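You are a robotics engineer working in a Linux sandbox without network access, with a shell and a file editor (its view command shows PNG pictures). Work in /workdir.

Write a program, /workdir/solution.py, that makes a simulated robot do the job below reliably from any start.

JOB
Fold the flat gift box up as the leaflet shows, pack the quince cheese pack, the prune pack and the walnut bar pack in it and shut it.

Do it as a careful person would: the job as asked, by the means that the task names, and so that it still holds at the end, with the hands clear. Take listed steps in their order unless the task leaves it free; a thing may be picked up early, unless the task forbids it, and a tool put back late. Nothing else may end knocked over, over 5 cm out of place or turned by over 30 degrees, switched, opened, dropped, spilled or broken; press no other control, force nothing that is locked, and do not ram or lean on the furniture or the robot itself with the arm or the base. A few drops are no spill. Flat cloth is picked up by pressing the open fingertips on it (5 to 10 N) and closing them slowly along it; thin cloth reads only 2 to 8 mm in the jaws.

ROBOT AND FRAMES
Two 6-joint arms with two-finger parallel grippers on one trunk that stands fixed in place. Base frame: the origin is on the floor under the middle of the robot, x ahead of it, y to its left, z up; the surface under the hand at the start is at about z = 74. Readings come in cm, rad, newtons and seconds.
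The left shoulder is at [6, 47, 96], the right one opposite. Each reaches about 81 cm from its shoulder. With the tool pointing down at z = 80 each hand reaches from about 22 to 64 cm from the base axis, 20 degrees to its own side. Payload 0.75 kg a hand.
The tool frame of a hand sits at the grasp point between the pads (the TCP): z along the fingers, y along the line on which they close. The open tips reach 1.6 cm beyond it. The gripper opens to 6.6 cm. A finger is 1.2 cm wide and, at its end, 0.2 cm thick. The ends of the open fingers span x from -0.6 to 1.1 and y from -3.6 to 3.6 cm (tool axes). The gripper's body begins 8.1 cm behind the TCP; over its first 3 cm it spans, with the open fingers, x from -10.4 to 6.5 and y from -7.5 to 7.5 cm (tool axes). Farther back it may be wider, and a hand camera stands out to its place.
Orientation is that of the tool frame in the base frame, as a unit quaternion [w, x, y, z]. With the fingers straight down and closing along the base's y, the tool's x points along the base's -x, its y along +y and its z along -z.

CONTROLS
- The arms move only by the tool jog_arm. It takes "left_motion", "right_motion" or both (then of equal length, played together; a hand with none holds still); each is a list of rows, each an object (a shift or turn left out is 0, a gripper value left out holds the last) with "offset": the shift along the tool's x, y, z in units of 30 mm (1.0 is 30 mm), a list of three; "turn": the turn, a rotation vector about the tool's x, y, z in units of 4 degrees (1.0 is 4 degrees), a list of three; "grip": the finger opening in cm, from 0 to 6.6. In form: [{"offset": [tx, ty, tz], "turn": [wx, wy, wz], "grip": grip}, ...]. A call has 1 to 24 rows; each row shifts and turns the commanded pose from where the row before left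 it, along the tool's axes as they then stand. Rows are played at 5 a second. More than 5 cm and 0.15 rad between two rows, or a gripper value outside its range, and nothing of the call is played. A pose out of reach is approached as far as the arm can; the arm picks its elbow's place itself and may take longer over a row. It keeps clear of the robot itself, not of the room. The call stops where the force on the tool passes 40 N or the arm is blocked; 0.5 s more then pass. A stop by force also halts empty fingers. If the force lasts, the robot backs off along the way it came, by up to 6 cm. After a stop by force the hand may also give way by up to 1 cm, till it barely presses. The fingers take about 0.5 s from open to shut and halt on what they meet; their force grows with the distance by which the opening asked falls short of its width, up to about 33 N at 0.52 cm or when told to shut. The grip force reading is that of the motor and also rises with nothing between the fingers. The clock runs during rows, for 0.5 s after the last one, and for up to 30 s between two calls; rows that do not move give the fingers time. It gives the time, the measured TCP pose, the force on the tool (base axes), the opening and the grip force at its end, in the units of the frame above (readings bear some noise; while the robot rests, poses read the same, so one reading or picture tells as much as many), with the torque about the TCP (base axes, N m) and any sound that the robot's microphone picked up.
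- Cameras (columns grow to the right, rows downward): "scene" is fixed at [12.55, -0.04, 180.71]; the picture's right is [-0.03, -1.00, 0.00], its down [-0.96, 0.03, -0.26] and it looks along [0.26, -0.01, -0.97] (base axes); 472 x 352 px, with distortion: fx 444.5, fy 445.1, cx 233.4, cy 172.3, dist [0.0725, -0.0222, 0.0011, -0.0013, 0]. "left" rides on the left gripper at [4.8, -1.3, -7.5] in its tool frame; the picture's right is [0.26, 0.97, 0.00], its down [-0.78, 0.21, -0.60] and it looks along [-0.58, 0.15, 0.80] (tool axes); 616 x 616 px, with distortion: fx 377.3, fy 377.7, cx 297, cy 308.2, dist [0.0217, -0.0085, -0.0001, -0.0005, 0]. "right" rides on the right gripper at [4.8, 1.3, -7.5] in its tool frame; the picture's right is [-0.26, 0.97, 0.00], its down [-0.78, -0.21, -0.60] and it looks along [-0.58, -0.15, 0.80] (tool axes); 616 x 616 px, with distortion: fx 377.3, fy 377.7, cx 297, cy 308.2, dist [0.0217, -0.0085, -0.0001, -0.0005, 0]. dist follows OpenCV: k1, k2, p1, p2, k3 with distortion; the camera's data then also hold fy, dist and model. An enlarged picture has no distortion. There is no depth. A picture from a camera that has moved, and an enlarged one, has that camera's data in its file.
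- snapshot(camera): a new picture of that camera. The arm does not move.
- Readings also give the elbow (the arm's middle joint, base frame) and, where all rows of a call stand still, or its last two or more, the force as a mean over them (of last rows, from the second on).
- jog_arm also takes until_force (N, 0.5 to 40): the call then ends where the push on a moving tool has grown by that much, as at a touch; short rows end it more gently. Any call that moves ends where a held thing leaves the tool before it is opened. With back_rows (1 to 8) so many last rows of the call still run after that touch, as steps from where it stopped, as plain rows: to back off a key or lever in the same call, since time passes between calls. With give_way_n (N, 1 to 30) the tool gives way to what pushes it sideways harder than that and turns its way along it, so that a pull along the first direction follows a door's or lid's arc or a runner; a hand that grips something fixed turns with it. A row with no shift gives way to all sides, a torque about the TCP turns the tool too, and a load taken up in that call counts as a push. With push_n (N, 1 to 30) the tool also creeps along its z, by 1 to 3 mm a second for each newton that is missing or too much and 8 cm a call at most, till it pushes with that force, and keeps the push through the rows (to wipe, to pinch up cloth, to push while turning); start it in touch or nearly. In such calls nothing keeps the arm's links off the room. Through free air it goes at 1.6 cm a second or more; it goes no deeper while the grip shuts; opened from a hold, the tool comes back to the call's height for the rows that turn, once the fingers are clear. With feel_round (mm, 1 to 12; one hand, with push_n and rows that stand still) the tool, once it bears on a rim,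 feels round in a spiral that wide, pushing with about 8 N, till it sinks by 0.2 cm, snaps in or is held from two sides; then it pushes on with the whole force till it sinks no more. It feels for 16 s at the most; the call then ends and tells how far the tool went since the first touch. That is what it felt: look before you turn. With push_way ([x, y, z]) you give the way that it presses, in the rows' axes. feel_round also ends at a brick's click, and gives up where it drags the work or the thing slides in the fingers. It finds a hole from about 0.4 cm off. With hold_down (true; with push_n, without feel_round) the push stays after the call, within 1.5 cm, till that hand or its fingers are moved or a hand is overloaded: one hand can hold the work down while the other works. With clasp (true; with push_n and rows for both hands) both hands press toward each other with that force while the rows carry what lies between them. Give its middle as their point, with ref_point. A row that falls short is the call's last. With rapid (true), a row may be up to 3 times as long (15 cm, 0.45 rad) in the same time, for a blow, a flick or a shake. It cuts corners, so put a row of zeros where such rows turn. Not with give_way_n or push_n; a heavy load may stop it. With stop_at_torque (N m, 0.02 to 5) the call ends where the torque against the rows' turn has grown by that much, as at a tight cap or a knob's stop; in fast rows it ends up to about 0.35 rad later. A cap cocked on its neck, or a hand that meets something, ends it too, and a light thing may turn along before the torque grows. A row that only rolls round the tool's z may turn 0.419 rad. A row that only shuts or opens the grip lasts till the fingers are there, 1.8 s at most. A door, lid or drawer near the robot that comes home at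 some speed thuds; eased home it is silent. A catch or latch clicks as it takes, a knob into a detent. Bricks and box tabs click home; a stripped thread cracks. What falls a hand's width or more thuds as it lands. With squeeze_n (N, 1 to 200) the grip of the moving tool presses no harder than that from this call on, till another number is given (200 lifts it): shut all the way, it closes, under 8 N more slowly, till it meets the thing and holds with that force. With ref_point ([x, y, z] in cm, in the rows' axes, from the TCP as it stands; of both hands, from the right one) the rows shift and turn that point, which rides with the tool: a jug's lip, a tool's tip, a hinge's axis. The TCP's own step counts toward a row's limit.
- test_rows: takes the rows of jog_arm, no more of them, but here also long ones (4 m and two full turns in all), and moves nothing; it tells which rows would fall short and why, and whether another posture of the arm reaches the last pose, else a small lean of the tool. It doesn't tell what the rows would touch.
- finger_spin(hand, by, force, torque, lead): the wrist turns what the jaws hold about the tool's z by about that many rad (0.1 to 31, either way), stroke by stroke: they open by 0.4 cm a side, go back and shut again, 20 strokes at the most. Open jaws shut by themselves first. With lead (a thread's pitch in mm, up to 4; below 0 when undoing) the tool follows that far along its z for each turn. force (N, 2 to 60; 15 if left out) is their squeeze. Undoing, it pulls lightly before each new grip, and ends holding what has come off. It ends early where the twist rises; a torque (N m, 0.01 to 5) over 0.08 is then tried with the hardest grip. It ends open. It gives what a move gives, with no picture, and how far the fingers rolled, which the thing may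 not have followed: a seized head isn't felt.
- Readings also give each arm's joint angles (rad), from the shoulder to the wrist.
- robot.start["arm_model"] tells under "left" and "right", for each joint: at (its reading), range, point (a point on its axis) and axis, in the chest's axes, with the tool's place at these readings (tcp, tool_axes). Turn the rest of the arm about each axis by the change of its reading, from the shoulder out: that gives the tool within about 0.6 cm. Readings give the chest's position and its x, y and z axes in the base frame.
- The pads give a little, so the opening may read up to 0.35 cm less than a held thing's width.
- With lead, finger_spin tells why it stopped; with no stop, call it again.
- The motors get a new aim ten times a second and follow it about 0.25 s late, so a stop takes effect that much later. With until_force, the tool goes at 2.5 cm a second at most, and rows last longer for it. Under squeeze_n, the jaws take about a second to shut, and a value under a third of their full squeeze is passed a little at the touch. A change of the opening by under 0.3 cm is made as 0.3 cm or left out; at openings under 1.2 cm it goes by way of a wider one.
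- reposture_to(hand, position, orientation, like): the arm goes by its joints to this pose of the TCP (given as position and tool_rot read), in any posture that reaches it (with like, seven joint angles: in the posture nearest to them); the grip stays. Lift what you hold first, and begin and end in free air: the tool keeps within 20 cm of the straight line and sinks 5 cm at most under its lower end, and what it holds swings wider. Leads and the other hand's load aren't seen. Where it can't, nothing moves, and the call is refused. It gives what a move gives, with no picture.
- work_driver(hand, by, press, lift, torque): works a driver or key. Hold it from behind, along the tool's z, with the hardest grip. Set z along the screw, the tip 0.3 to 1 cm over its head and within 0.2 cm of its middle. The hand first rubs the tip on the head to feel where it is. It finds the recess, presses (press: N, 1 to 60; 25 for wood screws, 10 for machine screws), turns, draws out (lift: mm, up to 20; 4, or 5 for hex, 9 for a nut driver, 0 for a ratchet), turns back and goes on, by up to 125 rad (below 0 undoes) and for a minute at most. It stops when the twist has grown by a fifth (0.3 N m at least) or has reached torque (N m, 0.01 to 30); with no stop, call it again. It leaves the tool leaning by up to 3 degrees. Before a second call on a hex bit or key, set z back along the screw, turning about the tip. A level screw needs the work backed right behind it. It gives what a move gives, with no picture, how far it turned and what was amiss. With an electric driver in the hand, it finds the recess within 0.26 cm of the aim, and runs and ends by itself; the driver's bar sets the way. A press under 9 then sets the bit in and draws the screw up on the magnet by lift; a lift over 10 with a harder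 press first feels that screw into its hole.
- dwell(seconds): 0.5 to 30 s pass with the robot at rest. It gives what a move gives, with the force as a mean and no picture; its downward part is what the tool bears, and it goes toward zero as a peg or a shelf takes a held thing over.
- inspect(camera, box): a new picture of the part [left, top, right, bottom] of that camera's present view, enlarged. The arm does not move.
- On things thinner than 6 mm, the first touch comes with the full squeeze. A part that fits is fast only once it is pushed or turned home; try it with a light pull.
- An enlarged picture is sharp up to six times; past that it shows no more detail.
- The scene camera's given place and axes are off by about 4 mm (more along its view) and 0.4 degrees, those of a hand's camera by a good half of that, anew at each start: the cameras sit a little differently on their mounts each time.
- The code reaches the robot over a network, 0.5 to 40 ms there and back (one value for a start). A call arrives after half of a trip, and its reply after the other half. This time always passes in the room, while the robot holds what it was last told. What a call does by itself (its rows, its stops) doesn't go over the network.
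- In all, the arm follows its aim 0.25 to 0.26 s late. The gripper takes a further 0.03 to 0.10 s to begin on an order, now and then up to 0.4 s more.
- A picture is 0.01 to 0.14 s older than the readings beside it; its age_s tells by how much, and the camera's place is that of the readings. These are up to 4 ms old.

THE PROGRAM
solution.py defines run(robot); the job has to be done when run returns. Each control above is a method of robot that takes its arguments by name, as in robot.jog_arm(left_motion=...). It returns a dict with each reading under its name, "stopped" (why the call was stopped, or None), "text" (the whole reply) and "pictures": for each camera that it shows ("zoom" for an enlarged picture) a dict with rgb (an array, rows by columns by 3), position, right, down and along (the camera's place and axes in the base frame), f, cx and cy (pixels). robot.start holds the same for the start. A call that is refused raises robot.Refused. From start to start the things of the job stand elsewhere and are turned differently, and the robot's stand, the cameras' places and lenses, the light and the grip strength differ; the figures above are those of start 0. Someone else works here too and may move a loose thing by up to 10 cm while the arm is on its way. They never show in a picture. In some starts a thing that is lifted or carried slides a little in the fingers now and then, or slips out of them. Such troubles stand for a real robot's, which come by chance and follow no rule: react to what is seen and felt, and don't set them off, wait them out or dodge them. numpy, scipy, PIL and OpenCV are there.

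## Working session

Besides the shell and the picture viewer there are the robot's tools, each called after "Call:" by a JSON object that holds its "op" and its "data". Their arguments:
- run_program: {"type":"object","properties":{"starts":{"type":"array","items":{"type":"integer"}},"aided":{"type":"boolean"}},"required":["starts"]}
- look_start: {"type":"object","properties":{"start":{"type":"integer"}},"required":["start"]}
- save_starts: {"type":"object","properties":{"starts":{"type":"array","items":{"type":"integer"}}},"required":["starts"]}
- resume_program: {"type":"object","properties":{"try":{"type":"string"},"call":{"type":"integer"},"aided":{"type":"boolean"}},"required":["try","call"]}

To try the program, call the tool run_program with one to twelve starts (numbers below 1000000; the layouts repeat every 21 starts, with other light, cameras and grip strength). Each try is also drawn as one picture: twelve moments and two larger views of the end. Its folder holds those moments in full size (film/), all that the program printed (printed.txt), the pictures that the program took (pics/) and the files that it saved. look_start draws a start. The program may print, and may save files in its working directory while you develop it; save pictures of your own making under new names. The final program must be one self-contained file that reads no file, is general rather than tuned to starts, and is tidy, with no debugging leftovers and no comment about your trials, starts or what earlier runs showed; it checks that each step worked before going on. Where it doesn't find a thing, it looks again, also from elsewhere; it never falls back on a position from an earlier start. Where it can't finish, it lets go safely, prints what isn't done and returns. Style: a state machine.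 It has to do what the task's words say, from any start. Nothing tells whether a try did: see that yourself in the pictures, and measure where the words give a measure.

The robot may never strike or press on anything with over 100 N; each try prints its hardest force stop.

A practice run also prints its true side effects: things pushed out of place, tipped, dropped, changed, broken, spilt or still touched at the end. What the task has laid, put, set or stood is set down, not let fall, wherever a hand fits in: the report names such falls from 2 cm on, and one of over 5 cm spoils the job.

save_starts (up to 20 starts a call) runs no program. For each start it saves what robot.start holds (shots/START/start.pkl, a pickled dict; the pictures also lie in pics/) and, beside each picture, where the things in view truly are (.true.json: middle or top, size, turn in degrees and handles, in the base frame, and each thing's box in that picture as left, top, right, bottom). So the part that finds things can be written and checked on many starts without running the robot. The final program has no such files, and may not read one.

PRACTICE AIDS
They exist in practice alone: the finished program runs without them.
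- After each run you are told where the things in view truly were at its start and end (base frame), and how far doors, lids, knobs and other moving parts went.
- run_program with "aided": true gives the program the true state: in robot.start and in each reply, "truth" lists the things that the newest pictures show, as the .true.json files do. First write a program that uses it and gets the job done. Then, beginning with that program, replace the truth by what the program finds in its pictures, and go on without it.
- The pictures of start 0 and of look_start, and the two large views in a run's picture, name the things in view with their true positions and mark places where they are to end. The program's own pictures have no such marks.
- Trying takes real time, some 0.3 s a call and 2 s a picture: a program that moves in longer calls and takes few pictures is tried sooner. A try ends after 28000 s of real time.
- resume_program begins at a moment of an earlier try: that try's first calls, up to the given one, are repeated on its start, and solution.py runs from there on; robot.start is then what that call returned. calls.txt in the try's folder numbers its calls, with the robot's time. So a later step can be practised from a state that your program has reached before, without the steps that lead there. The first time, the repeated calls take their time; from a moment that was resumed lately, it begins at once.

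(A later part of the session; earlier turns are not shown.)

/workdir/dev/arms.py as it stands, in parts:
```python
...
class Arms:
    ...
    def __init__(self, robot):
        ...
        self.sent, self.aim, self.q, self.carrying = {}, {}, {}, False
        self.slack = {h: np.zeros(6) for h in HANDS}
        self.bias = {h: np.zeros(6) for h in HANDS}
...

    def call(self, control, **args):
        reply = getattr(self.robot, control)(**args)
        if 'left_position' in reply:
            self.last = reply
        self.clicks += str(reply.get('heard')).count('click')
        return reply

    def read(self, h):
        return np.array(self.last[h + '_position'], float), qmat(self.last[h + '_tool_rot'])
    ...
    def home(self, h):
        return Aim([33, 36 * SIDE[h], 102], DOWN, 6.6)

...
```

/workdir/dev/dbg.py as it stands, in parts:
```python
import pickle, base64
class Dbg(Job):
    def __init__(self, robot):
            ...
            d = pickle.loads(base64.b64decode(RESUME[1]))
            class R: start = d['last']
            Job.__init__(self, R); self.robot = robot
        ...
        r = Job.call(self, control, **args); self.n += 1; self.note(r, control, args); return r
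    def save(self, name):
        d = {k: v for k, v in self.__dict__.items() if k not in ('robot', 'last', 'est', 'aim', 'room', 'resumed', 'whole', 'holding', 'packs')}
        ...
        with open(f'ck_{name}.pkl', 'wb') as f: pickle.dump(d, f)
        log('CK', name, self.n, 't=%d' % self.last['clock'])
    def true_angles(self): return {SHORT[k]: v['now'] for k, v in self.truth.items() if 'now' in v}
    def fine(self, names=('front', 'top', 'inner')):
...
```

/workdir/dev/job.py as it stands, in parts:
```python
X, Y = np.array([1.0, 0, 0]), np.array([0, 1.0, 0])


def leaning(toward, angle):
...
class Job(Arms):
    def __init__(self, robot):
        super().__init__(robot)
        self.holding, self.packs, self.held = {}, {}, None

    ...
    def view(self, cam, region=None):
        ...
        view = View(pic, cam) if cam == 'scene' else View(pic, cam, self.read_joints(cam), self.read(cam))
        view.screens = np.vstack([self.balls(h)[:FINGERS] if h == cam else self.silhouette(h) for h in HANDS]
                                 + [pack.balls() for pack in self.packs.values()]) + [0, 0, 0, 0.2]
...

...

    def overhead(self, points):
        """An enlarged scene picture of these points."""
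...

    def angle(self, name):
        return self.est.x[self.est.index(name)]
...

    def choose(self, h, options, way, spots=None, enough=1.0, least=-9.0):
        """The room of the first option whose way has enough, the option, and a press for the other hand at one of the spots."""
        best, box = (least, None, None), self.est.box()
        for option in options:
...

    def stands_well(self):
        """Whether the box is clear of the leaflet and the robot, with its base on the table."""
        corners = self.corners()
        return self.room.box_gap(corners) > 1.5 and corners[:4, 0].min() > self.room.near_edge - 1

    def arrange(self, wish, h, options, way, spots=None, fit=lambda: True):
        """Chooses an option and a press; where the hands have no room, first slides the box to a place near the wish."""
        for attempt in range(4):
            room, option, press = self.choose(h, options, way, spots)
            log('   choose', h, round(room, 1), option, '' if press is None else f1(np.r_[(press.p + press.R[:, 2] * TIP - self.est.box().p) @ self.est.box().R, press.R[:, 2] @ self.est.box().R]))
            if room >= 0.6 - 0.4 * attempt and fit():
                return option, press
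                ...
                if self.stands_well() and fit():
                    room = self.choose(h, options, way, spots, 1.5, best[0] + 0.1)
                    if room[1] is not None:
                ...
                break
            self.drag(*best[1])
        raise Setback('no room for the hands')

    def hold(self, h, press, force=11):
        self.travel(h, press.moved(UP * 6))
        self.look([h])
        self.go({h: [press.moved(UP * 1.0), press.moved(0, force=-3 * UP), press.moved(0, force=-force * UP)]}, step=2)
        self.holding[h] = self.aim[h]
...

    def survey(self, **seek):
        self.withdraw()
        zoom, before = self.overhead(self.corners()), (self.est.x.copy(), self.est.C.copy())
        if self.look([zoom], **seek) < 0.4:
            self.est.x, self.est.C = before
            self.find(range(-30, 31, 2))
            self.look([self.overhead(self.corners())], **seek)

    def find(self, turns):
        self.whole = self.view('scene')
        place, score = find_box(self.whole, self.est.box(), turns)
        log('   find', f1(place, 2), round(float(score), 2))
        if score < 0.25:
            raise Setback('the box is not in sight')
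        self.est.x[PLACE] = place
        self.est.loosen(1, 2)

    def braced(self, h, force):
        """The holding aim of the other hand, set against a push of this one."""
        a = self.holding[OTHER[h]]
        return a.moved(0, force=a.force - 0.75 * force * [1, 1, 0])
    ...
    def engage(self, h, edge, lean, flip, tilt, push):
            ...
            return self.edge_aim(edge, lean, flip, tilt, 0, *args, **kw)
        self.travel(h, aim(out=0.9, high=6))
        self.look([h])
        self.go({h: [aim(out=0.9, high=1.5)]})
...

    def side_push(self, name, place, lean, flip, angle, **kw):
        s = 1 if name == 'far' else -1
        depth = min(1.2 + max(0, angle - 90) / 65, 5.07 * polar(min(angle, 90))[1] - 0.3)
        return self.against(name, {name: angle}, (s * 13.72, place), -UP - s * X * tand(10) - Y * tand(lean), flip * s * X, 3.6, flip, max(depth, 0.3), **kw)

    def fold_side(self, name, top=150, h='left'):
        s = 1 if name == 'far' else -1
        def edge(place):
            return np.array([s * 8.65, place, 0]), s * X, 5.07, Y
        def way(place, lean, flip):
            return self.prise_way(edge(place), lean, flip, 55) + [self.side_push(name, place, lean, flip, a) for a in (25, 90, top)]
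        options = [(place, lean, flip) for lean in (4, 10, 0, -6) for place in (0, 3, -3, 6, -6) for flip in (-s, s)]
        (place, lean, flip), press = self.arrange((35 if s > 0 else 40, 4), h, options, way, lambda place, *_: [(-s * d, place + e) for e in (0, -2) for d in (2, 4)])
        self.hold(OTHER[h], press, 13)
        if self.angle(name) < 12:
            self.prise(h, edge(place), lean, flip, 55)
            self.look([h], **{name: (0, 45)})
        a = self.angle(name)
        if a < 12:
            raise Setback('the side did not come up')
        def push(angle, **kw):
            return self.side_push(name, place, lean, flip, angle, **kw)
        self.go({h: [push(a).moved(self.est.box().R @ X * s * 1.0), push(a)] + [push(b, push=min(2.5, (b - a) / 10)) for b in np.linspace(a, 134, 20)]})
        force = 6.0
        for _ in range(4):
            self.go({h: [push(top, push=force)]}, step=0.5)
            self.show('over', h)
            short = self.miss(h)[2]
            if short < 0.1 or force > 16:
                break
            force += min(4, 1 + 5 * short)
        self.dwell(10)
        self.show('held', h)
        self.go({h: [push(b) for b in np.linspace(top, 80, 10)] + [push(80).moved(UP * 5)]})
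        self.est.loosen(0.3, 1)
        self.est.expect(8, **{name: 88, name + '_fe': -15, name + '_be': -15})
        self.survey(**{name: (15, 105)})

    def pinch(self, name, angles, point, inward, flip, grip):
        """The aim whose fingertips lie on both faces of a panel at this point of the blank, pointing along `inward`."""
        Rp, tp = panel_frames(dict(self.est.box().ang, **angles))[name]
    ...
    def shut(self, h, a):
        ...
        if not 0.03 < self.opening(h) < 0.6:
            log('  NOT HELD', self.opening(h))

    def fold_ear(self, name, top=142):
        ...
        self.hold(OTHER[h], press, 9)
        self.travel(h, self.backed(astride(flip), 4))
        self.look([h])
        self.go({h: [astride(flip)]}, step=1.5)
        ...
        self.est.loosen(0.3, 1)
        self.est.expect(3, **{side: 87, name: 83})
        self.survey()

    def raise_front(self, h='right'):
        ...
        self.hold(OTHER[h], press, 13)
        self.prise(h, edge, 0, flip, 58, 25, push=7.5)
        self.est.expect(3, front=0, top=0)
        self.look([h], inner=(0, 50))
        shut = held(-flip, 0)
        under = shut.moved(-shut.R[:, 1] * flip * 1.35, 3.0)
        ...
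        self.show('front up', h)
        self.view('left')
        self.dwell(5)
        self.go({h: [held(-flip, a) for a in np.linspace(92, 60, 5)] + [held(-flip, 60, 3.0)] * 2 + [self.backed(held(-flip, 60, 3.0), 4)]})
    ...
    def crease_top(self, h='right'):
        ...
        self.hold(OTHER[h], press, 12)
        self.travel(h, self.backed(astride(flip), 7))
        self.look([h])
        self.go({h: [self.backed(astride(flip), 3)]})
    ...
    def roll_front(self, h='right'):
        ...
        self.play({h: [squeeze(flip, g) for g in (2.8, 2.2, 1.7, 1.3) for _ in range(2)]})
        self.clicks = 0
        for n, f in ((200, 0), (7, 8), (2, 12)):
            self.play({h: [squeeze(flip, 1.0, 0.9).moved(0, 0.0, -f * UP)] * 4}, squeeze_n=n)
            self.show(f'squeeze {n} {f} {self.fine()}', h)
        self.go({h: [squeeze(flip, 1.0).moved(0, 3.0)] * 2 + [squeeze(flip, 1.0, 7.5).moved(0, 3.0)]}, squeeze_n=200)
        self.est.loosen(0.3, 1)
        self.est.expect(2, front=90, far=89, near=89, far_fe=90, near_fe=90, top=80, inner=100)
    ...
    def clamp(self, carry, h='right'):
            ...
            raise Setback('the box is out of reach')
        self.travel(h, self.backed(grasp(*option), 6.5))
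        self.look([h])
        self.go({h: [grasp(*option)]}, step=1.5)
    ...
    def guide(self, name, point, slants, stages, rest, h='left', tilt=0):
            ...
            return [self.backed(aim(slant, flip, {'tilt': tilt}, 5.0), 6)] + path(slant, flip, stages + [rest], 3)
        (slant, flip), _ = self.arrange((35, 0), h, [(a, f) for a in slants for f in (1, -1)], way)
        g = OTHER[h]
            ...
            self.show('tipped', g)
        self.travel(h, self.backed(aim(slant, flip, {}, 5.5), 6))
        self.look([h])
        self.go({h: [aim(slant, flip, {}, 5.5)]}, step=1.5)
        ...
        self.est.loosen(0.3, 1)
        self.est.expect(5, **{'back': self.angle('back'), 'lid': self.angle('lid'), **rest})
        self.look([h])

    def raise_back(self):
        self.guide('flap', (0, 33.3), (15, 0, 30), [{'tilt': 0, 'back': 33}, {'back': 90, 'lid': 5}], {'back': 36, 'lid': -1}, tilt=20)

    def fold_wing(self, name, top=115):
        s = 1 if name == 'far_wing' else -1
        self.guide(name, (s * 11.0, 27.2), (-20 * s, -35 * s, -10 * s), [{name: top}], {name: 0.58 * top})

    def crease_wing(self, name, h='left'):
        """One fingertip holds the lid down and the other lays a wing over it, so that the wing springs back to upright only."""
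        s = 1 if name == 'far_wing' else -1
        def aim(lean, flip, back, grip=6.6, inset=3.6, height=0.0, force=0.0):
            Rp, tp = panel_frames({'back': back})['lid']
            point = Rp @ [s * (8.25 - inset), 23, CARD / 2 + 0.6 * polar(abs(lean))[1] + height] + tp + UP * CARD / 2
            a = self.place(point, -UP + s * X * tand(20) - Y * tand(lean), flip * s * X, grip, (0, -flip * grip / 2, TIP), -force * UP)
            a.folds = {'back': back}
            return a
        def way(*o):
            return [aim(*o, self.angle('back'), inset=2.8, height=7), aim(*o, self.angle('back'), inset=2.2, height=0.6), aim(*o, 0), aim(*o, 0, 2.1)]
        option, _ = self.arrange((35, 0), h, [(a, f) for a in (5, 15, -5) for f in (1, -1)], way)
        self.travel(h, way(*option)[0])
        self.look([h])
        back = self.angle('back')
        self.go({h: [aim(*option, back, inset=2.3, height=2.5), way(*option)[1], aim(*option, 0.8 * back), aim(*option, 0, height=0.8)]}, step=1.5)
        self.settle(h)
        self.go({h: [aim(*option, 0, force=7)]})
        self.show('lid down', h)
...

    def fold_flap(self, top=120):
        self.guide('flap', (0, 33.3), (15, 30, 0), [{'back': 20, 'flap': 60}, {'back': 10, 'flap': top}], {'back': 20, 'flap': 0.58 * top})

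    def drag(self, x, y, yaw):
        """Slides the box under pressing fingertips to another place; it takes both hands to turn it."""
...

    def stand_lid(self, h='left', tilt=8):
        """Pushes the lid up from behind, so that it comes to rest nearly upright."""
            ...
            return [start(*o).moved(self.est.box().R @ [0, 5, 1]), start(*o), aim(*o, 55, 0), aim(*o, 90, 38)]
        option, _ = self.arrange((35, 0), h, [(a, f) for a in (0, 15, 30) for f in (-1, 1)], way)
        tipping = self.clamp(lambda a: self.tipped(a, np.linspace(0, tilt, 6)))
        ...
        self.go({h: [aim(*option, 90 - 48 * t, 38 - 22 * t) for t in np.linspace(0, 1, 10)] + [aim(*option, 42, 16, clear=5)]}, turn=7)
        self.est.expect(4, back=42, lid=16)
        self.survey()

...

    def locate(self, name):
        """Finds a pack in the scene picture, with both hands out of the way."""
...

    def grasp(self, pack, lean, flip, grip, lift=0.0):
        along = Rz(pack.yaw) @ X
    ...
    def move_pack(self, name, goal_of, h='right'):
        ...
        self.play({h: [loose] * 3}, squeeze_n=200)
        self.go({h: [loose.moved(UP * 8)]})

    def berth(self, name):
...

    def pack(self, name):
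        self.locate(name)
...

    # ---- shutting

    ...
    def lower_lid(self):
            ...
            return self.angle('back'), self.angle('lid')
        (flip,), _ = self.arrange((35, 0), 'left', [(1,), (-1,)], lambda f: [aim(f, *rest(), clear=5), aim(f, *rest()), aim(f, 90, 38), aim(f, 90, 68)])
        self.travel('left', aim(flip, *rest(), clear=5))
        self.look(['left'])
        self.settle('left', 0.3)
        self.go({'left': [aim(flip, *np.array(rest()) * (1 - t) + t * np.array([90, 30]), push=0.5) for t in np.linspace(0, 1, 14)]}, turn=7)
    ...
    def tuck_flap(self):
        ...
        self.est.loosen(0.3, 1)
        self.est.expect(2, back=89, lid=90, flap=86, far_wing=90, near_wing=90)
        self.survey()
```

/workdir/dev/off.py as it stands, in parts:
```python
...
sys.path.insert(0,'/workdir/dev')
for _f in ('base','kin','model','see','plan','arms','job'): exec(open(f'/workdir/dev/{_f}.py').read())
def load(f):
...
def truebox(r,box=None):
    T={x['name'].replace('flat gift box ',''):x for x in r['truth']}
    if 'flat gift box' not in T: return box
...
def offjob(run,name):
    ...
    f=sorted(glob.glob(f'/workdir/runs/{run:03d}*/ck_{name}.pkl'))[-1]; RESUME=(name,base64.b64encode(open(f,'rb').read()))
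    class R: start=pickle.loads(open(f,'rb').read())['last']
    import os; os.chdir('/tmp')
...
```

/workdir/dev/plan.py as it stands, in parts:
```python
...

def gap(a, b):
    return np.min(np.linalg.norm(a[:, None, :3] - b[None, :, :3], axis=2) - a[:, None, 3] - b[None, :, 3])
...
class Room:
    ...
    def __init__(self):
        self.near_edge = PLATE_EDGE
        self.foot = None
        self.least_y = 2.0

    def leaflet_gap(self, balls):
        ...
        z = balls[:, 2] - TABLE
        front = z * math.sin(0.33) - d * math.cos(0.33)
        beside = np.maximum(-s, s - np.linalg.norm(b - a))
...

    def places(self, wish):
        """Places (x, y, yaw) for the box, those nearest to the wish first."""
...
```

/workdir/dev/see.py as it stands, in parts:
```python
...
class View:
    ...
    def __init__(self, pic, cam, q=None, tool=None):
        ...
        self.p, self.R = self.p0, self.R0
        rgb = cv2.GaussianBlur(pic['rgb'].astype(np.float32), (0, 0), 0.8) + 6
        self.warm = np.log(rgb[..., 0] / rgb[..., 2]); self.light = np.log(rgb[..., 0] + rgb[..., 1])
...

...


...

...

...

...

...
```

```bash
cd /workdir/dev; mkdir -p old; cp *.py old/; python3 - <<'E'
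import re
def sub(s,a,b,n=1):
    assert a in s, a
    return s.replace(a,b,n)
def between(s,a,b,new):
    i=s.index(a); j=s.index(b,i); return s[:i]+new+s[j:]

s=open('see.py').read()
s=sub(s,'''        rgb = cv2.GaussianBlur(pic['rgb'].astype(np.float32), (0, 0), 0.8) + 6
        self.warm = np.log(rgb[..., 0] / rgb[..., 2]); self.light = np.log(rgb[..., 0] + rgb[..., 1])
        self.h, self.w = self.warm.shape
''','''        self.h, self.w = pic['rgb'].shape[:2]
        self.balance(0.0)
    def balance(self, cast):
        """Takes a colour cast out of the picture."""
        self.rgb = (self.pic['rgb'].astype(np.float32) + 6) * np.exp([-cast / 2, 0, cast / 2]).astype(np.float32)
        rgb = cv2.GaussianBlur(self.rgb, (0, 0), 0.8)
        self.warm, self.light = np.log(rgb[..., 0] / rgb[..., 2]), np.log(rgb[..., 0] + rgb[..., 1])
''')
s=between(s,'def plan_view','def find_box','''def plan_view(view, z):
    """The picture's warmth on the table's map, and which cells are in sight."""
    P = plan_points(z)
    u = view.project(P)
    seen = (u > 1).all(1) & (u < [view.w - 2, view.h - 2]).all(1) & ~view.screened(P) & ((P - view.p) @ view.R[:, 2] > 3)
    return view.sample(view.warm, u.reshape(*MAP_SHAPE, 2)), seen.reshape(MAP_SHAPE)


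def colour_casts(view, z):
    """How much warmer than usual the blue table looks: one value, or none if too little of it shows."""
    warm, seen = plan_view(view, z)
    x, y, _ = plan_points(z).T.reshape(3, *MAP_SHAPE)
    table = warm[seen & (warm < 0.03) & (x > 28) & (x < 58) & (np.abs(y) < 44)]
    return [float(np.percentile(table, 40)) + 0.28] if len(table) > 400 else []


''')
s=sub(s,'''    rgb, seen = plan_view(view, box.p[2])
    warm = np.log((rgb[..., 0] + 6) / (rgb[..., 2] + 6))
    card = ((warm > 0.25) * 1.0''','''    warm, seen = plan_view(view, box.p[2])
    card = ((warm > 0.18) * 1.0''')
s=sub(s,"logs = np.log(cv2.GaussianBlur(view.pic['rgb'].astype(np.float32), (0, 0), 0.6) + 6)","logs = np.log(cv2.GaussianBlur(view.rgb, (0, 0), 0.6))")
s=between(s,'def bare_table','PACKS = {','''def find_table(view, z):
    """The cells of the map that lie on the table, and the x of its near edge."""
    warm, seen = plan_view(view, z)
    blue = cv2.morphologyEx(((warm < -0.16) & seen).astype(np.uint8), cv2.MORPH_OPEN, np.ones((3, 3), np.uint8))
    top = cv2.fillConvexPoly(np.zeros_like(blue), cv2.convexHull(cv2.findNonZero(blue)), 1) > 0
    first = blue.argmax(0)[blue.any(0)]
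    return top, MAP_LOW[0] + CELL * np.percentile(first, 20)


''')
s=sub(s,"np.log(cv2.GaussianBlur(rgb.astype(np.float32), (0, 0), 0.6) + 6)","np.log(cv2.GaussianBlur(rgb, (0, 0), 0.6))")
s=sub(s,"tint = pack_tint(name, view.pic['rgb'])","tint = pack_tint(name, view.rgb)")
s=sub(s,"LEAFLET, LEAFLET_LEAN = (42.0, 29.7), 0.33","LEAFLET, LEAFLET_LEAN = (42.0, 33.0), 0.33")
open('see.py','w').write(s)
E
cat > /tmp/s.py <<'E'
exec(open('/workdir/dev/off.py').read())
def sil(h,q):
    pts=fk(h,q,True)[3]
    return np.vstack([arm_balls(h,q,6.6)]+[[*(pts[1]+t*(pts[2]-pts[1])),4.5] for t in np.linspace(0,1,7)])
for i in range(21):
    s=pickle.load(open(f'/workdir/shots/{i}/start.pkl','rb')); p=s['pictures']['scene']; w=View(p,'scene')
    w.screens=np.vstack([sil(h,joints(s,h)) for h in HANDS])
    c=colour_casts(w,74.); w.balance(c[0])
    T=json.load(open(glob.glob(f'/workdir/shots/{i}/pics/*scene.true.json')[0])); T=T if isinstance(T,list) else T.get('things',T)
    T={t['name']:t for t in T}; b=T['flat gift box']
    pl,sc=find_box(w,Box(35,5,0),range(-60,61,2))
    top,edge=find_table(w,74.); (a,bb),ls=find_leaflet(w,74.)
    ys=MAP_LOW[1]+CELL*np.argmax(top[[50,70,90]],1)
    out=f"{i} cast {c[0]:.2f} box {f1(b['centre'][:2],0)} {b['yaw']} d {f1(np.r_[pl[:2],math.degrees(pl[2])]-[*b['centre'][:2],b['yaw']],0)} {sc:.2f} edge {edge} right {f1(ys,0)} leaf {ls:.2f}"
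    for n in PACKS:
        k,sh=find_pack(w,n,lambda p:74.,lambda P:(P[:,0]>edge-2)&(P[:,0]<68)&(np.abs(P[:,1])<60))
        t=[v for kk,v in T.items() if kk.startswith(n)]
        out+=f' {n[0]} {sh:.2f}'+(f'/{np.linalg.norm(k.p[:2]-t[0]["centre"][:2]):.1f}' if t and k else '')
    print(out.replace(', ',','))
E
python3 /tmp/s.py
```

```text
0 cast -0.06 box [38.0,11.0] 9.0 d [0.0,-0.0,-1.0] 0.55 edge 21.5 right [-50.0,-50.0,-50.0] leaf 0.91 q 0.97/0.4 p 1.00/0.6 w 1.00/0.5
1 cast 0.02 box [33.0,11.0] -22.0 d [-0.0,-0.0,0.0] 0.52 edge 19.0 right [-50.0,-50.0,-50.0] leaf 0.91 q 0.94/0.5 p 0.94/0.6 w 0.97/0.5
2 cast 0.03 box [32.0,4.0] 11.0 d [1.0,-0.0,-1.0] 0.38 edge 20.5 right [-58.0,-58.0,-59.0] leaf 0.85 q 0.87/0.4 p 0.94/0.4 w 0.74/0.5
3 cast 0.04 box [40.0,5.0] -27.0 d [0.0,0.0,-1.0] 0.65 edge 21.5 right [-54.0,-52.0,-48.0] leaf 0.99 q 0.94/0.6 p 1.00/0.5 w 1.00/0.7
4 cast 0.00 box [33.0,15.0] -26.0 d [0.0,1.0,0.0] 0.48 edge 19.5 right [-47.0,-49.0,-49.0] leaf 0.94 q 0.74/0.5 p 0.97/0.3 w 0.61/3.2
5 cast 0.02 box [34.0,5.0] -8.0 d [-0.0,-1.0,0.0] 0.63 edge 18.5 right [-60.0,-60.0,-60.0] leaf 1.00 q 0.84/1.0 p 0.90/1.0 w 1.00/1.0
6 cast -0.00 box [40.0,8.0] -19.0 d [-0.0,1.0,-1.0] 0.64 edge 21.5 right [-54.0,-54.0,-54.0] leaf 1.00 q 0.90/0.9 p 0.90/0.8 w 1.00/0.9
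7 cast -0.02 box [26.0,9.0] -11.0 d [-1.0,0.0,1.0] 0.54 edge 17.400000000000002 right [-48.0,-51.0,-53.0] leaf 0.73 q 0.74/0.8 p 0.97/0.8 w 1.00/0.8
8 cast 0.08 box [42.0,15.0] 19.0 d [0.0,1.0,-1.0] 0.65 edge 22.5 right [-48.0,-49.0,-49.0] leaf 1.00 q 0.39/34.3 p 0.42/5.0 w 1.00/0.6
9 cast 0.03 box [46.0,8.0] -14.0 d [0.0,1.0,0.0] 0.68 edge 27.0 right [-48.0,-48.0,-48.0] leaf 1.00 q 0.90/0.7 p 0.90/0.8 w 0.90/0.8
10 cast 0.07 box [44.0,-1.0] 18.0 d [1.0,0.0,0.0] 0.57 edge 21.5 right [-60.0,-60.0,-60.0] leaf 0.92 q 0.66/1.5 p 0.74/0.5 w 0.94/0.6
11 cast -0.05 box [35.0,10.0] -28.0 d [0.0,-0.0,0.0] 0.60 edge 21.0 right [-49.0,-49.0,-49.0] leaf 0.92 q 0.97/0.3 p 0.94/0.4 w 1.00/0.3
12 cast -0.05 box [45.0,9.0] 17.0 d [1.0,0.0,1.0] 0.86 edge 19.0 right [-54.0,-54.0,-54.0] leaf 1.00 q 0.71/1.0 p 0.71/3.0 w 0.55/5.1
13 cast -0.03 box [35.0,21.0] -9.0 d [0.0,1.0,-1.0] 0.45 edge 20.0 right [-49.0,-49.0,-49.0] leaf 0.90 q 0.71/0.9 p 0.84/0.9 w 0.00
14 cast 0.10 box [39.0,8.0] 17.0 d [0.0,0.0,1.0] 0.58 edge 19.5 right [-56.0,-60.0,-60.0] leaf 0.90 q 0.87/0.4 p 0.90/0.8 w 0.84/0.7
15 cast 0.11 box [44.0,8.0] 11.0 d [1.0,0.0,1.0] 0.65 edge 20.0 right [-49.0,-49.0,-49.0] leaf 0.84 q 0.84/0.7 p 1.00/0.9 w 1.00/1.0
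16 cast -0.02 box [51.0,21.0] -9.0 d [1.0,-1.0,-1.0] 0.71 edge 27.0 right [-18.0,-36.0,-46.0] leaf 0.90 q 0.45/1.3 p 0.74/1.9 w 0.61/1.2
17 cast 0.01 box [37.0,17.0] -12.0 d [0.0,-0.0,0.0] 0.67 edge 20.0 right [-47.0,-50.0,-50.0] leaf 0.97 q 0.58/2.5 p 1.00/0.6 w 0.97/0.4
18 cast 0.01 box [37.0,8.0] 2.0 d [0.0,1.0,0.0] 0.89 edge 18.5 right [-50.0,-50.0,-50.0] leaf 0.80 q 0.65/2.0 p 0.97/2.1 w 0.90/2.3
19 cast -0.11 box [34.0,1.0] -8.0 d [-1.0,-0.0,0.0] 0.72 edge 18.0 right [-30.0,-55.0,-58.0] leaf 0.86 q 0.48/2.4 p 0.45/1.3 w 0.90/1.0
20 cast 0.05 box [40.0,5.0] -25.0 d [0.0,1.0,1.0] 0.64 edge 21.5 right [-58.0,-58.0,-58.0] leaf 0.85 q 0.90/0.6 p 1.00/0.5 w 1.00/0.5
```

```bash
cd /workdir/dev; cat > /tmp/ed.py <<'E'
def sub(s,a,b,n=1):
    assert a in s, a
    return s.replace(a,b,n)
def between(s,a,b,new):
    i=s.index(a); j=s.index(b,i); return s[:i]+new+s[j:]
E
python3 - <<'E'
exec(open('/tmp/ed.py').read())
s=open('plan.py').read()
s=sub(s,"z - 27)","z - LEAFLET[1])")
s=sub(s,"z * math.sin(0.33) - d * math.cos(0.33)","z * math.sin(LEAFLET_LEAN) - d * math.cos(LEAFLET_LEAN)")
s=sub(s,"        self.foot = None\n","        self.foot, self.top = None, None\n")
s=sub(s,'''    def places(self, wish):''','''    def on_table(self, points):
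        i, j = np.clip(np.round((points[:, :2] - MAP_LOW) / CELL).astype(int), 0, np.array(MAP_SHAPE) - 1).T
        return self.top[i, j].all()

    def places(self, wish):''')
s=sub(s,'''def gap(a, b):''','''def silhouette(h, q, grip):
    """Balls that cover the whole arm."""
    pts = fk(h, q, True)[3]
    return np.vstack([arm_balls(h, q, grip)] + [[*(pts[1] + t * (pts[2] - pts[1])), 4.5] for t in np.linspace(0, 1, 7)])


def gap(a, b):''')
open('plan.py','w').write(s)

s=open('arms.py').read()
s=sub(s,"        return Aim([33, 36 * SIDE[h], 102], DOWN, 6.6)","        return Aim(self.rests[h], DOWN, 6.6)")
s=sub(s,"        self.slack = {","        self.rests = {h: (33, 36 * SIDE[h], 102) for h in HANDS}\n        self.slack = {")
s=sub(s,'''        reply = getattr(self.robot, control)(**args)
''','''        try:
            reply = getattr(self.robot, control)(**args)
        except self.robot.Refused as refusal:
            for h in HANDS:
                self.adopt(h)
            raise Setback(str(refusal)) from None
''')
open('arms.py','w').write(s)

s=open('job.py').read()
s=sub(s,"self.holding, self.packs, self.held = {}, {}, None","self.holding, self.packs, self.done, self.tries = {}, {}, set(), 0\n        self.casts, self.whole = {cam: [] for cam in ('scene', *HANDS)}, None")
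s=between(s,"        view.screens = np.vstack([self.balls(h)","    def overhead",'''        arms = [self.balls(h)[:FINGERS] if h == cam else silhouette(h, self.posture(h), self.opening(h)) for h in HANDS]
        view.screens = np.vstack(arms) + [0, 0, 0, 0.2]
        self.est.admit(view)
        if len(self.casts[cam]) < 3:
            self.casts[cam] += colour_casts(view, TABLE)
        view.balance(np.median(self.casts[cam] or [0.0]))
        view.screens = np.vstack([view.screens] + [pack.balls() for pack in self.packs.values()])
        return view

''')
s=sub(s,'''    def angle(self, name):''','''    def confirm(self, h, **seek):
        """Looks from a hand before it touches the box; a plan is void once the box has gone elsewhere."""
        before = self.est.box().p
        share = self.look([h], **seek)
        if share < 0.3:
            share = self.look([self.overhead(self.corners())])
        if share < 0.3 or np.linalg.norm(self.est.box().p - before) > 2.5:
            raise Setback('the box is not where it was')

    def angle(self, name):''')
s=sub(s,'''            self.drag(*best[1])
''','''            (self.carry_box if 'front' in self.done else self.drag)(*best[1])
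''')
s=sub(s,"for attempt in range(4):","for attempt in range(5):")
s=sub(s,"room >= 0.6 - 0.4 * attempt and fit()","room >= max(-0.3, 0.6 - 0.3 * attempt) and fit() and self.stands_well(0.5)")
s=sub(s,'''    def stands_well(self):''','''    def stands_well(self, margin=1.5):''')
s=sub(s,"self.room.box_gap(corners) > 1.5 and corners[:4, 0].min() > self.room.near_edge - 1","self.room.box_gap(corners) > margin and corners[:4, 0].min() > self.room.near_edge - 2.5 + margin")
s=sub(s,'''        self.travel(h, press.moved(UP * 6))
        self.look([h])
''','''        before = self.est.box().p
        self.travel(h, press.moved(UP * 6))
        self.confirm(h)
        press = press.moved(self.est.box().p - before)
''')
s=between(s,"    def survey(self","    def braced",'''    def survey(self, **seek):
        self.withdraw()
        before = copy.deepcopy(self.est)
        share = self.look([self.overhead(self.corners())], **seek)
        if share < 0.5:
            first, self.est = self.est, before
            self.find(range(-40, 41, 2))
            if self.look([self.overhead(self.corners())], **seek) < share:
                self.est = first

    def find(self, turns):
        self.whole = self.view('scene')
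        place, score = find_box(self.whole, self.est.box(), turns)
        log('   find', f1(place, 2), round(float(score), 2))
        if score < 0.25:
            raise Setback('the box is not in sight')
        for i, sd in enumerate((1.5, 1.5, 0.04)):
            self.est.reset(i, place[i], sd)

''')
s=sub(s,'''        self.travel(h, aim(out=0.9, high=6))
        self.look([h])''','''        self.travel(h, aim(out=0.9, high=6))
        self.confirm(h)''')
s=between(s,"    def side_push(","    def pinch(",'''    def side_push(self, name, place, lean, flip, angle, **kw):
        """The outer finger on a side or a wing, to push it over inward."""
        s, crease, edge = -PANELS[name][2][1], PANELS[name][1][0], max(PANELS[name][3], key=lambda c: abs(c[0]))[0]
        depth = min(1.2 + max(0, angle - 90) / 65, abs(edge - crease) * polar(min(angle, 90))[1] - 0.3)
        z = -UP - s * X * tand(10) - Y * tand(lean)
        return self.against(name, {name: angle, 'back': 0, 'lid': 0}, (edge, place), z, flip * s * X, 3.6, flip, max(depth, 0.3), **kw)

    def lay_over(self, h, name, option, top, force):
        """Pushes a side or a wing far over and holds it there, so that it springs back no farther than upright."""
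        def push(angle, **kw):
            return self.side_push(name, *option, angle, **kw)
        a, outward = min(self.angle(name), 80), self.est.box().R @ X * -PANELS[name][2][1]
        self.go({h: [push(a).moved(outward * 1.2), push(a)] + [push(b, push=min(2.5, (b - a) / 10)) for b in np.linspace(a, 134, 20)]})
        for _ in range(4):
            self.go({h: [push(top, push=force)]}, step=0.5)
            self.show('over', h)
            short = self.miss(h)[2]
            if short < 0.1 or force > 16:
                break
            force += min(4, 1 + 5 * short)
        self.dwell(10)
        self.show('held', h)
        self.go({h: [push(b) for b in np.linspace(top, 80, 10)] + [push(80).moved(UP * 5)]})
        self.est.loosen(0.3, 1)
        self.est.expect(8, **{name: 0.59 * top})

    def fold_side(self, name, h='left'):
        s, top = 1 if name == 'far' else -1, 150
        def edge(place):
            return np.array([s * 8.65, place, 0]), s * X, 5.07, Y
        def way(place, lean, flip):
            return self.prise_way(edge(place), lean, flip, 55) + [self.side_push(name, place, lean, flip, a) for a in (25, 90, top)]
        def footing():
            return abs(self.est.box().point(name, s * 14.4, 0)[0] - self.room.near_edge) > 1.2
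        options = [(place, lean, flip) for lean in (4, 10, 0, -6) for place in (0, 3, -3, 6, -6) for flip in (-s, s)]
        option, press = self.arrange((35 if s > 0 else 40, 4), h, options, way, lambda place, *_: [(-s * d, place + e) for e in (0, -2) for d in (2, 4)], footing)
        self.hold(OTHER[h], press, 13)
        if self.angle(name) < 12:
            self.prise(h, edge(option[0]), *option[1:], 55, push=8.5 + self.tries)
            self.look([h], **{name: (0, 45)})
        else:
            self.travel(h, self.side_push(name, *option, min(self.angle(name), 80)).moved(self.est.box().R @ X * s * 1.2 + UP * 6))
            self.confirm(h)
        if self.angle(name) < 12:
            raise Setback('the side did not come up')
        self.lay_over(h, name, option, top, 6.0)
        self.est.expect(8, **{name + '_fe': -15, name + '_be': -15})
        self.survey(**{name: (15, 105)})
        if self.angle(name) < 80:
            raise Setback('the side does not stand upright')

''')
s=sub(s,"            log('  NOT HELD', self.opening(h))","            raise Setback('the card is not between the fingers')")
s=sub(s,'''        self.travel(h, self.backed(astride(flip), 4))
        self.look([h])''','''        self.travel(h, self.backed(astride(flip), 4))
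        self.confirm(h)''')
s=sub(s,'''        self.est.expect(3, **{side: 87, name: 83})
''','''        self.est.expect(3, **{side: 87, name: 83})
''')
s=s.replace("        self.view('left')\n","")
s=sub(s,'''        self.prise(h, edge, 0, flip, 58, 25, push=7.5)
        self.est.expect(3, front=0, top=0)
        self.look([h], inner=(0, 50))
''','''        if self.angle('inner') < 12:
            self.prise(h, edge, 0, flip, 58, 25, push=7.5 + self.tries)
            self.est.expect(3, front=0, top=0)
            self.look([h], inner=(0, 50))
        else:
            self.travel(h, self.edge_aim(edge, 0, flip, 25, 48, out=2.5, high=3))
            self.confirm(h)
        if self.angle('inner') < 12:
            raise Setback('the inner wall did not come up')
''')
s=sub(s,'''        self.travel(h, self.backed(astride(flip), 7))
        self.look([h])''','''        self.travel(h, self.backed(astride(flip), 7))
        self.confirm(h)''')
s=sub(s,'''        self.clicks = 0
        for n, f in ((200, 0), (7, 8), (2, 12)):
            self.play({h: [squeeze(flip, 1.0, 0.9).moved(0, 0.0, -f * UP)] * 4}, squeeze_n=n)
            self.show(f'squeeze {n} {f} {self.fine()}', h)
        self.go({h: [squeeze(flip, 1.0).moved(0, 3.0)] * 2 + [squeeze(flip, 1.0, 7.5).moved(0, 3.0)]}, squeeze_n=200)
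''','''        self.play({h: [squeeze(flip, 1.0).moved(0, 0.0)] * 4})
        self.show(f'squeeze {self.fine()}', h)
        if not 0.5 < self.opening(h) < 1.3:
            raise Setback('the inner wall has not rolled in')
        self.go({h: [squeeze(flip, 1.0).moved(0, 3.0)] * 2 + [squeeze(flip, 1.0, 7.5).moved(0, 3.0)]})
''')
s=sub(s,'''        self.travel(h, self.backed(grasp(*option), 6.5))
        self.look([h])''','''        self.travel(h, self.backed(grasp(*option), 6.5))
        self.confirm(h)''')
s=sub(s,'''        self.travel(h, self.backed(aim(slant, flip, {}, 5.5), 6))
        self.look([h])''','''        self.travel(h, self.backed(aim(slant, flip, {}, 5.5), 6))
        self.confirm(h)''')
s=sub(s,'''        self.est.expect(5, **{'back': self.angle('back'), 'lid': self.angle('lid'), **rest})
        self.look([h])
''','''        self.est.expect(5, **{'back': self.angle('back'), 'lid': self.angle('lid'), **rest})
''')
s=sub(s,"{'back': 36, 'lid': -1}, tilt=20)\n","{'back': 36, 'lid': -1}, tilt=20)\n        self.survey(back=(0, 60))\n")
s=sub(s,"{name: 0.58 * top})\n","{name: 0.58 * top})\n        self.survey(**{name: (0, 90)})\n")
s=sub(s,"{'back': 20, 'flap': 0.58 * top})\n","{'back': 20, 'flap': 0.58 * top})\n        self.survey(flap=(0, 90))\n")
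s=sub(s,"(slant, flip), _ = self.arrange((35, 0), h,","(slant, flip), _ = self.arrange((37, -3), h,")
s=between(s,"    def crease_wing(","    def fold_flap(",'''    def crease_wing(self, name, h='left'):
        """Lays a wing over onto the lid, which the other hand holds down."""
        outward, top = self.est.box().R @ X * -PANELS[name][2][1], 156 + 3 * self.tries
        def way(*o):
            aims = [self.side_push(name, *o, a) for a in (60, 90, top)]
            for a in aims:
                a.folds = {'back': 0, 'lid': 0}
            return [aims[0].moved(outward * 1.2 + UP * 5)] + aims
        options = [(place, lean, flip) for lean in (15, 25, 5) for place in (24, 26, 22) for flip in (1, -1)]
        option, press = self.arrange((37, -4), h, options, way, lambda *_: [(0, 16), (0, 15), (-2, 15), (2, 15)], folds={'back': 0, 'lid': 0})
        self.hold(OTHER[h], press, 13)
        self.est.expect(2, back=0, lid=0)
        self.travel(h, way(*option)[0])
        self.confirm(h)
        self.lay_over(h, name, option, top, 3.5)
        self.survey(**{name: (50, 110)})

''')
s=sub(s,"def choose(self, h, options, way, spots=None, enough=1.0, least=-9.0):","def choose(self, h, options, way, spots=None, enough=1.0, least=-9.0, folds=()):")
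s=sub(s,"best, box = (least, None, None), self.est.box()","best, box = (least, None, None), self.est.box().bent(folds)")
s=sub(s,"def arrange(self, wish, h, options, way, spots=None, fit=lambda: True):","def arrange(self, wish, h, options, way, spots=None, fit=lambda: True, folds=()):")
s=sub(s,"room, option, press = self.choose(h, options, way, spots)","room, option, press = self.choose(h, options, way, spots, folds=folds)")
s=sub(s,"spots, 1.5, best[0] + 0.1)","spots, 1.5, best[0] + 0.1, folds)")
s=sub(s,"def stand_lid(self, h='left', tilt=8):","def stand_lid(self, h='left', tilt=12):")
s=sub(s,"option, _ = self.arrange((35, 0), h, [(a, f) for a in (0, 15, 30)","option, _ = self.arrange((37, -3), h, [(a, f) for a in (0, 15, 30)")
s=sub(s,'''        self.est.expect(4, back=42, lid=16)
        self.survey()''','''        self.est.expect(4, back=42, lid=16)
        self.survey(back=(0, 70))''')
s=between(s,"    def locate(self","    def grasp(self",'''    def locate(self, name, h='right'):
        """Finds a pack in the scene picture, with both hands out of the way, or else from a hand."""
        self.withdraw()
        self.packs.pop(name, None)
        self.whole = self.view('scene')
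        pack, _ = self.sight(name, self.whole)
        if pack is not None and self.sight(name, self.overhead(pack.corners(3)), pack, 4)[1] > 0.7:
            return self.packs[name]
        for spot in ([] if pack is None else [pack.p[:2]]) + [self.est.box().p[:2], (36, -34), (50, -24), (34, -16)]:
            above = self.vantage(h, spot)
            if above is not None:
                self.travel(h, above)
                if self.sight(name, self.view(h))[1] > 0.7:
                    return self.packs[name]
        raise Setback(f'the {name} pack is not in sight')

    def vantage(self, h, spot):
        """An aim from which the hand's camera looks down on a spot of the table."""
        outward = unit((np.r_[spot, 0] - MIRROR[h] @ SHOULDER) * [1, 1, 0])
        aims = [Aim(np.r_[spot, 94] - outward * d, tool(leaning(-outward, lean), np.cross(UP, outward)), 6.6) for d, lean in ((6, 0), (12, 15), (20, 30))]
        _, option, _ = self.choose(h, [(a,) for a in aims], lambda a: [a], least=0.5)
        return option and option[0]

''')
s=between(s,"    def pack(self, name):","    # ---- shutting",'''    def parking(self, name):
        """The nearest free place for a pack that is clear of where the box is folded."""
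        pack = self.packs[name]
        others = [other for other in self.packs.values() if other is not pack]
        spots = [Pack(name, x, y, yaw, TABLE, pack.size) for x in range(28, 52, 2) for y in range(-46, -26) for yaw in (pack.yaw, 0.0)]
        for spot in sorted(spots, key=lambda s: np.linalg.norm(s.p - pack.p) + 2 * (s.yaw != pack.yaw)):
            if (spot.corners()[:, 1].max() < CLEAR_Y - 1.5 and self.room.on_table(spot.corners(2))
                    and not any(other.covers(spot.balls()[:, :3], 5).any() for other in others)):
                return spot
        raise Setback('there is no free place on the table')

    def packed(self, name):
        """Whether a pack lies flat inside the box's walls."""
        pack, box = self.packs[name], self.est.box()
        return pack.size[2] < 3 and (np.abs((pack.corners() - box.p) @ box.R)[:, :2] < [8.1, 8.6]).all()

''')
s=sub(s,"        self.go({h: [loose.moved(UP * 8)]})\n","        self.go({h: [loose.moved(UP * 5), self.grasp(goal, lean, flip, 6.6, 9)]})\n        del self.packs[name]\n        if self.sight(name, self.view(h), goal)[1] <= 0.7:\n            self.locate(name)\n")
s=sub(s,"(flip,), _ = self.arrange((35, 0), 'left',","(flip,), _ = self.arrange((37, -3), 'left',")
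s=sub(s,"        self.look(['left'])\n","        self.confirm('left')\n")
s=sub(s,'''        self.est.expect(2, back=89, lid=90, flap=86, far_wing=90, near_wing=90)
        self.survey()''','''        self.est.expect(2, back=89, lid=90, flap=86, far_wing=90, near_wing=90)
        self.survey()''')
s=sub(s,"X, Y = np.array([1.0, 0, 0]), np.array([0, 1.0, 0])\n","X, Y = np.array([1.0, 0, 0]), np.array([0, 1.0, 0])\nCLEAR_Y = -23.0\n")
open('job.py','w').write(s)
E
cat > task.py <<'E'
SIDES, WINGS = ('far', 'near'), ('far_wing', 'near_wing')
EARS = ('far_fe', 'far_be', 'near_fe', 'near_be')
RESTS = [(30, 40, 102), (24, 45, 104), (28, 20, 110), (20, 22, 104), (18, 45, 110)]


class Task(Job):
    """The states: each does a step, checks it and names the next state; a step that fails raises Setback."""

    def orient(self):
        view = View(self.robot.start['pictures']['scene'], 'scene')
        work = np.array([[x, y, TABLE + 2] for x in range(23, 54, 2) for y in range(-44, 38, 2)])
        for h in HANDS:
            def hidden(rest):
                view.screens = silhouette(h, ik(h, np.array(rest, float), DOWN), 6.6)
                return round(view.screened(work).mean(), 2)
            self.rests[h] = min([(x, y * SIDE[h], z) for x, y, z in RESTS], key=hidden)
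            self.reposture(h, self.home(h).p, DOWN)
        self.find(range(-90, 91, 2))
        self.room.foot, score = find_leaflet(self.whole, TABLE)
        self.room.top, edge = find_table(self.whole, TABLE)
        self.room.near_edge = max(edge, PLATE_EDGE)
        log('   room', self.rests, f1(self.room.foot, 0), round(float(score), 2), edge)
        if score < 0.4:
            raise Setback('the leaflet is not in sight')
        self.look([self.overhead(self.corners())])
        return 'calibrate'

    def calibrate(self):
        """Looks at the blank from several postures of each arm, which tells how their readings err."""
        shift = (self.est.box().p - [34, 5, 0]) * [1, 1, 0]
        for h, s in SIDE.items():
            for p, z, yaw in (([33, 4 + 8 * s, 93], [0, -0.2 * s, -1], -70), ([34, 4 + 6 * s, 88], [0.3, -0.7 * s, -1], 20),
                              ([36, 4 + 3 * s, 90], [-0.2, -0.5 * s, -1], -170)):
                aims = [(Aim(p + t * shift, tool(z, rot(UP, s * yaw) @ Y), 6.6),) for t in (1, 0.75, 0.5, 0.25, 0)]
                _, option, _ = self.choose(h, aims, lambda a: [a], enough=2.0, least=0.5)
                if option is not None:
                    self.travel(h, *option)
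                    self.look([h])
            self.travel(h, self.home(h))
        self.survey()
        return 'clear'

    def clear(self):
        """Moves aside the packs that lie where the box is to be folded."""
        for name in PACKS:
            self.locate(name)
        for name in sorted(PACKS, key=lambda name: self.packs[name].p[1]):
            if self.packs[name].corners()[:, 1].max() > CLEAR_Y:
                spot = self.parking(name)
                self.move_pack(name, lambda: spot)
        self.withdraw()
        return 'sides'

    def next_fold(self, names):
        """Of the folds not yet done, the one for which the box stands best."""
        handy = 'near' if self.est.box().p[0] > 37 else 'far'
        return min((name for name in names if name not in self.done), key=lambda name: not name.startswith(handy), default=None)

    def expect(self, name, least):
        if self.angle(name) < least:
            raise Setback(f'the fold "{name}" has sprung back')
        self.done.add(name)

    def sides(self):
        name = self.next_fold(SIDES)
        if name is None:
            return 'ears'
        self.fold_side(name)
        self.expect(name, 80)
        return 'sides'

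    def ears(self):
        name = self.next_fold(EARS)
        if name is None:
            return 'front_up'
        self.fold_ear(name)
        self.expect(name, 65)
        return 'ears'

    def front_up(self):
        if self.angle('front') < 25:
            self.raise_front()
        if self.angle('front') < 25:
            raise Setback('the front wall has sprung back')
        return 'front_top'

    def front_top(self):
        self.crease_top()
        return 'front_roll'

    def front_roll(self):
        self.roll_front()
        return 'front_tabs'

    def front_tabs(self):
        self.seat_tabs()
        self.expect('front', 85)
        self.room.least_y = -6.0
        return 'back_up'

    def back_up(self):
        self.raise_back()
        self.expect('back', 18)
        return 'wings_in'

    def wings_in(self):
        for name in WINGS:
            if self.angle(name) < 40:
                self.fold_wing(name)
                if self.angle(name) < 40:
                    raise Setback('a wing has sprung back')
                return 'wings_in'
        return 'flap_in'

    def flap_in(self):
        if self.angle('flap') < 50:
            self.fold_flap()
        self.expect('flap', 50)
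        return 'wings_upright'

    def wings_upright(self):
        name = self.next_fold(WINGS)
        if name is None:
            return 'lid_up'
        self.crease_wing(name)
        self.expect(name, 82)
        return 'wings_upright'

    def lid_up(self):
        self.stand_lid()
        self.expect('back', 28)
        return 'pack'

    def pack(self):
        name = next((name for name in PACKS if name not in self.done), None)
        if name is None:
            return 'shut_lid'
        self.locate(name)
        self.move_pack(name, lambda: self.berth(name))
        if not self.packed(name):
            raise Setback(f'the {name} pack does not lie flat in the box')
        self.done.add(name)
        return 'pack'

    def shut_lid(self):
        self.survey()
        self.lower_lid()
        self.tuck_flap()
        self.expect('lid', 84)
        return 'finished'

    def unsure(self, state):
        """The folds that a failed step may have left at any angle, with the angles between which to seek them."""
        if state in ('sides', 'ears', 'wings_in', 'wings_upright'):
            return {self.next_fold({'sides': SIDES, 'ears': EARS}.get(state, WINGS)) or 'far_wing': (-21, 105)}
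        return {'front_up': {'front': (0, 90), 'inner': (0, 60)}, 'front_top': {'front': (0, 90), 'top': (0, 90)},
                'front_roll': {'front': (0, 90), 'top': (0, 90), 'inner': (0, 100)}, 'back_up': {'back': (0, 60)},
                'flap_in': {'back': (0, 60), 'flap': (0, 90)}, 'lid_up': {'back': (0, 70), 'lid': (-6, 45)},
                'shut_lid': {'back': (20, 90), 'lid': (0, 90), 'flap': (40, 100)}}.get(state, {})

    def free(self, h):
        """Takes a hand off whatever it touches."""
        a = Aim(*self.pose(h), self.opening(h))
        if self.carrying and h == 'right' and a.grip > 1.5:
            self.carrying = False
            a = a.moved(UP * (self.floor(a.p[:2]) + TIP + 0.4 - a.p[2]))
            self.go({h: [a]}, step=1)
        if h in self.holding:
            self.go({h: [self.holding[h]]})
            self.let_go(h)
        elif a.p[2] < TABLE + 6 or box_gap(self.balls(h), self.est.box()) < 4:
            a = a.moved(0, min(6.6, a.grip + 1.5 * (a.grip > 0.05)))
            back = self.backed(a, 5)
            self.go({h: [a, a, back.moved(UP * max(0, 2 + a.p[2] - back.p[2]))]}, squeeze_n=200)

    def let_everything_go(self):
        for h in sorted(HANDS, key=lambda h: h in self.holding):
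            for _ in range(2):
                try:
                    self.free(h)
                    break
                except Setback:
                    self.holding.pop(h, None)
        self.carrying, self.est.tilt = False, 0.0

    def recover(self, state):
        self.let_everything_go()
        if state != 'orient':
            self.est.loosen(0.7, 2)
            self.survey(**self.unsure(state))

    def work(self, state='orient'):
        setbacks, troubled = 0, False
        while state != 'finished':
            try:
                if troubled:
                    self.recover(state)
                self.mark(state)
                state, troubled, self.tries = getattr(self, state)(), False, 0
            except Setback as setback:
                log('SETBACK', state, self.n, setback)
                setbacks, troubled, self.tries = setbacks + 1, True, self.tries + 1
                if self.tries > 4 or setbacks > 24:
                    self.let_everything_go()
                    print(f'Not done: the step "{state}" and all after it, since {setback}.')
                    return
        print('The box is folded, packed and shut.')
E
python3 - <<'E'
exec(open('/tmp/ed.py').read())
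import os; os.chdir('/workdir/dev')
s=open('dbg.py').read()
s=sub(s,"class Dbg(Job):","class Dbg(Task):")
s=sub(s,"    def true_angles(self)","""    def mark(self, state):
        log(f'== {state} n={self.n} t={self.last["clock"]:.0f} real={time.time()-T0:.0f}')
        if self.whole is not None and not self.tries: self.save(f'{state}{self.n}', True)
    def true_angles(self)""")
s=sub(s,"import pickle, base64","import pickle, base64, time\nT0 = time.time()")
s=sub(s,"def save(self, name):","def save(self, name, quiet=False):")
s=sub(s,"        log('CK',","        if not quiet: log('CK',")
s=sub(s,"class R: start = d['last']","class R: start = d['last']; Refused = robot.Refused")
open('dbg.py','w').write(s)
s=open('mk').read(); s=sub(s,"'job.py',","'job.py','task.py',"); open('mk','w').write(s)
s=open('off.py').read(); s=sub(s,"'arms','job')","'arms','job','task')"); s=sub(s,"class R: start=","class R: Refused=ValueError; start="); open('off.py','w').write(s)
E
cat > e1.py <<'E'
def run(robot):
    b = Dbg(robot)
    b.work(re.sub(r'\d+$', '', b.resumed) if b.resumed else 'orient')
    log('END', b.angs(True), 'real=%d' % (time.time() - T0))
E
./mk e1.py; grep -n "def shut\|def pack\|def clear\|def expect\|def free\|def sides" job.py task.py
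```

```text
job.py:318:    def shut(self, h, a):
job.py:762:    def packed(self, name):
task.py:43:    def clear(self):
task.py:59:    def expect(self, name, least):
task.py:64:    def sides(self):
task.py:134:    def pack(self):
task.py:145:    def shut_lid(self):
task.py:161:    def free(self, h):
```

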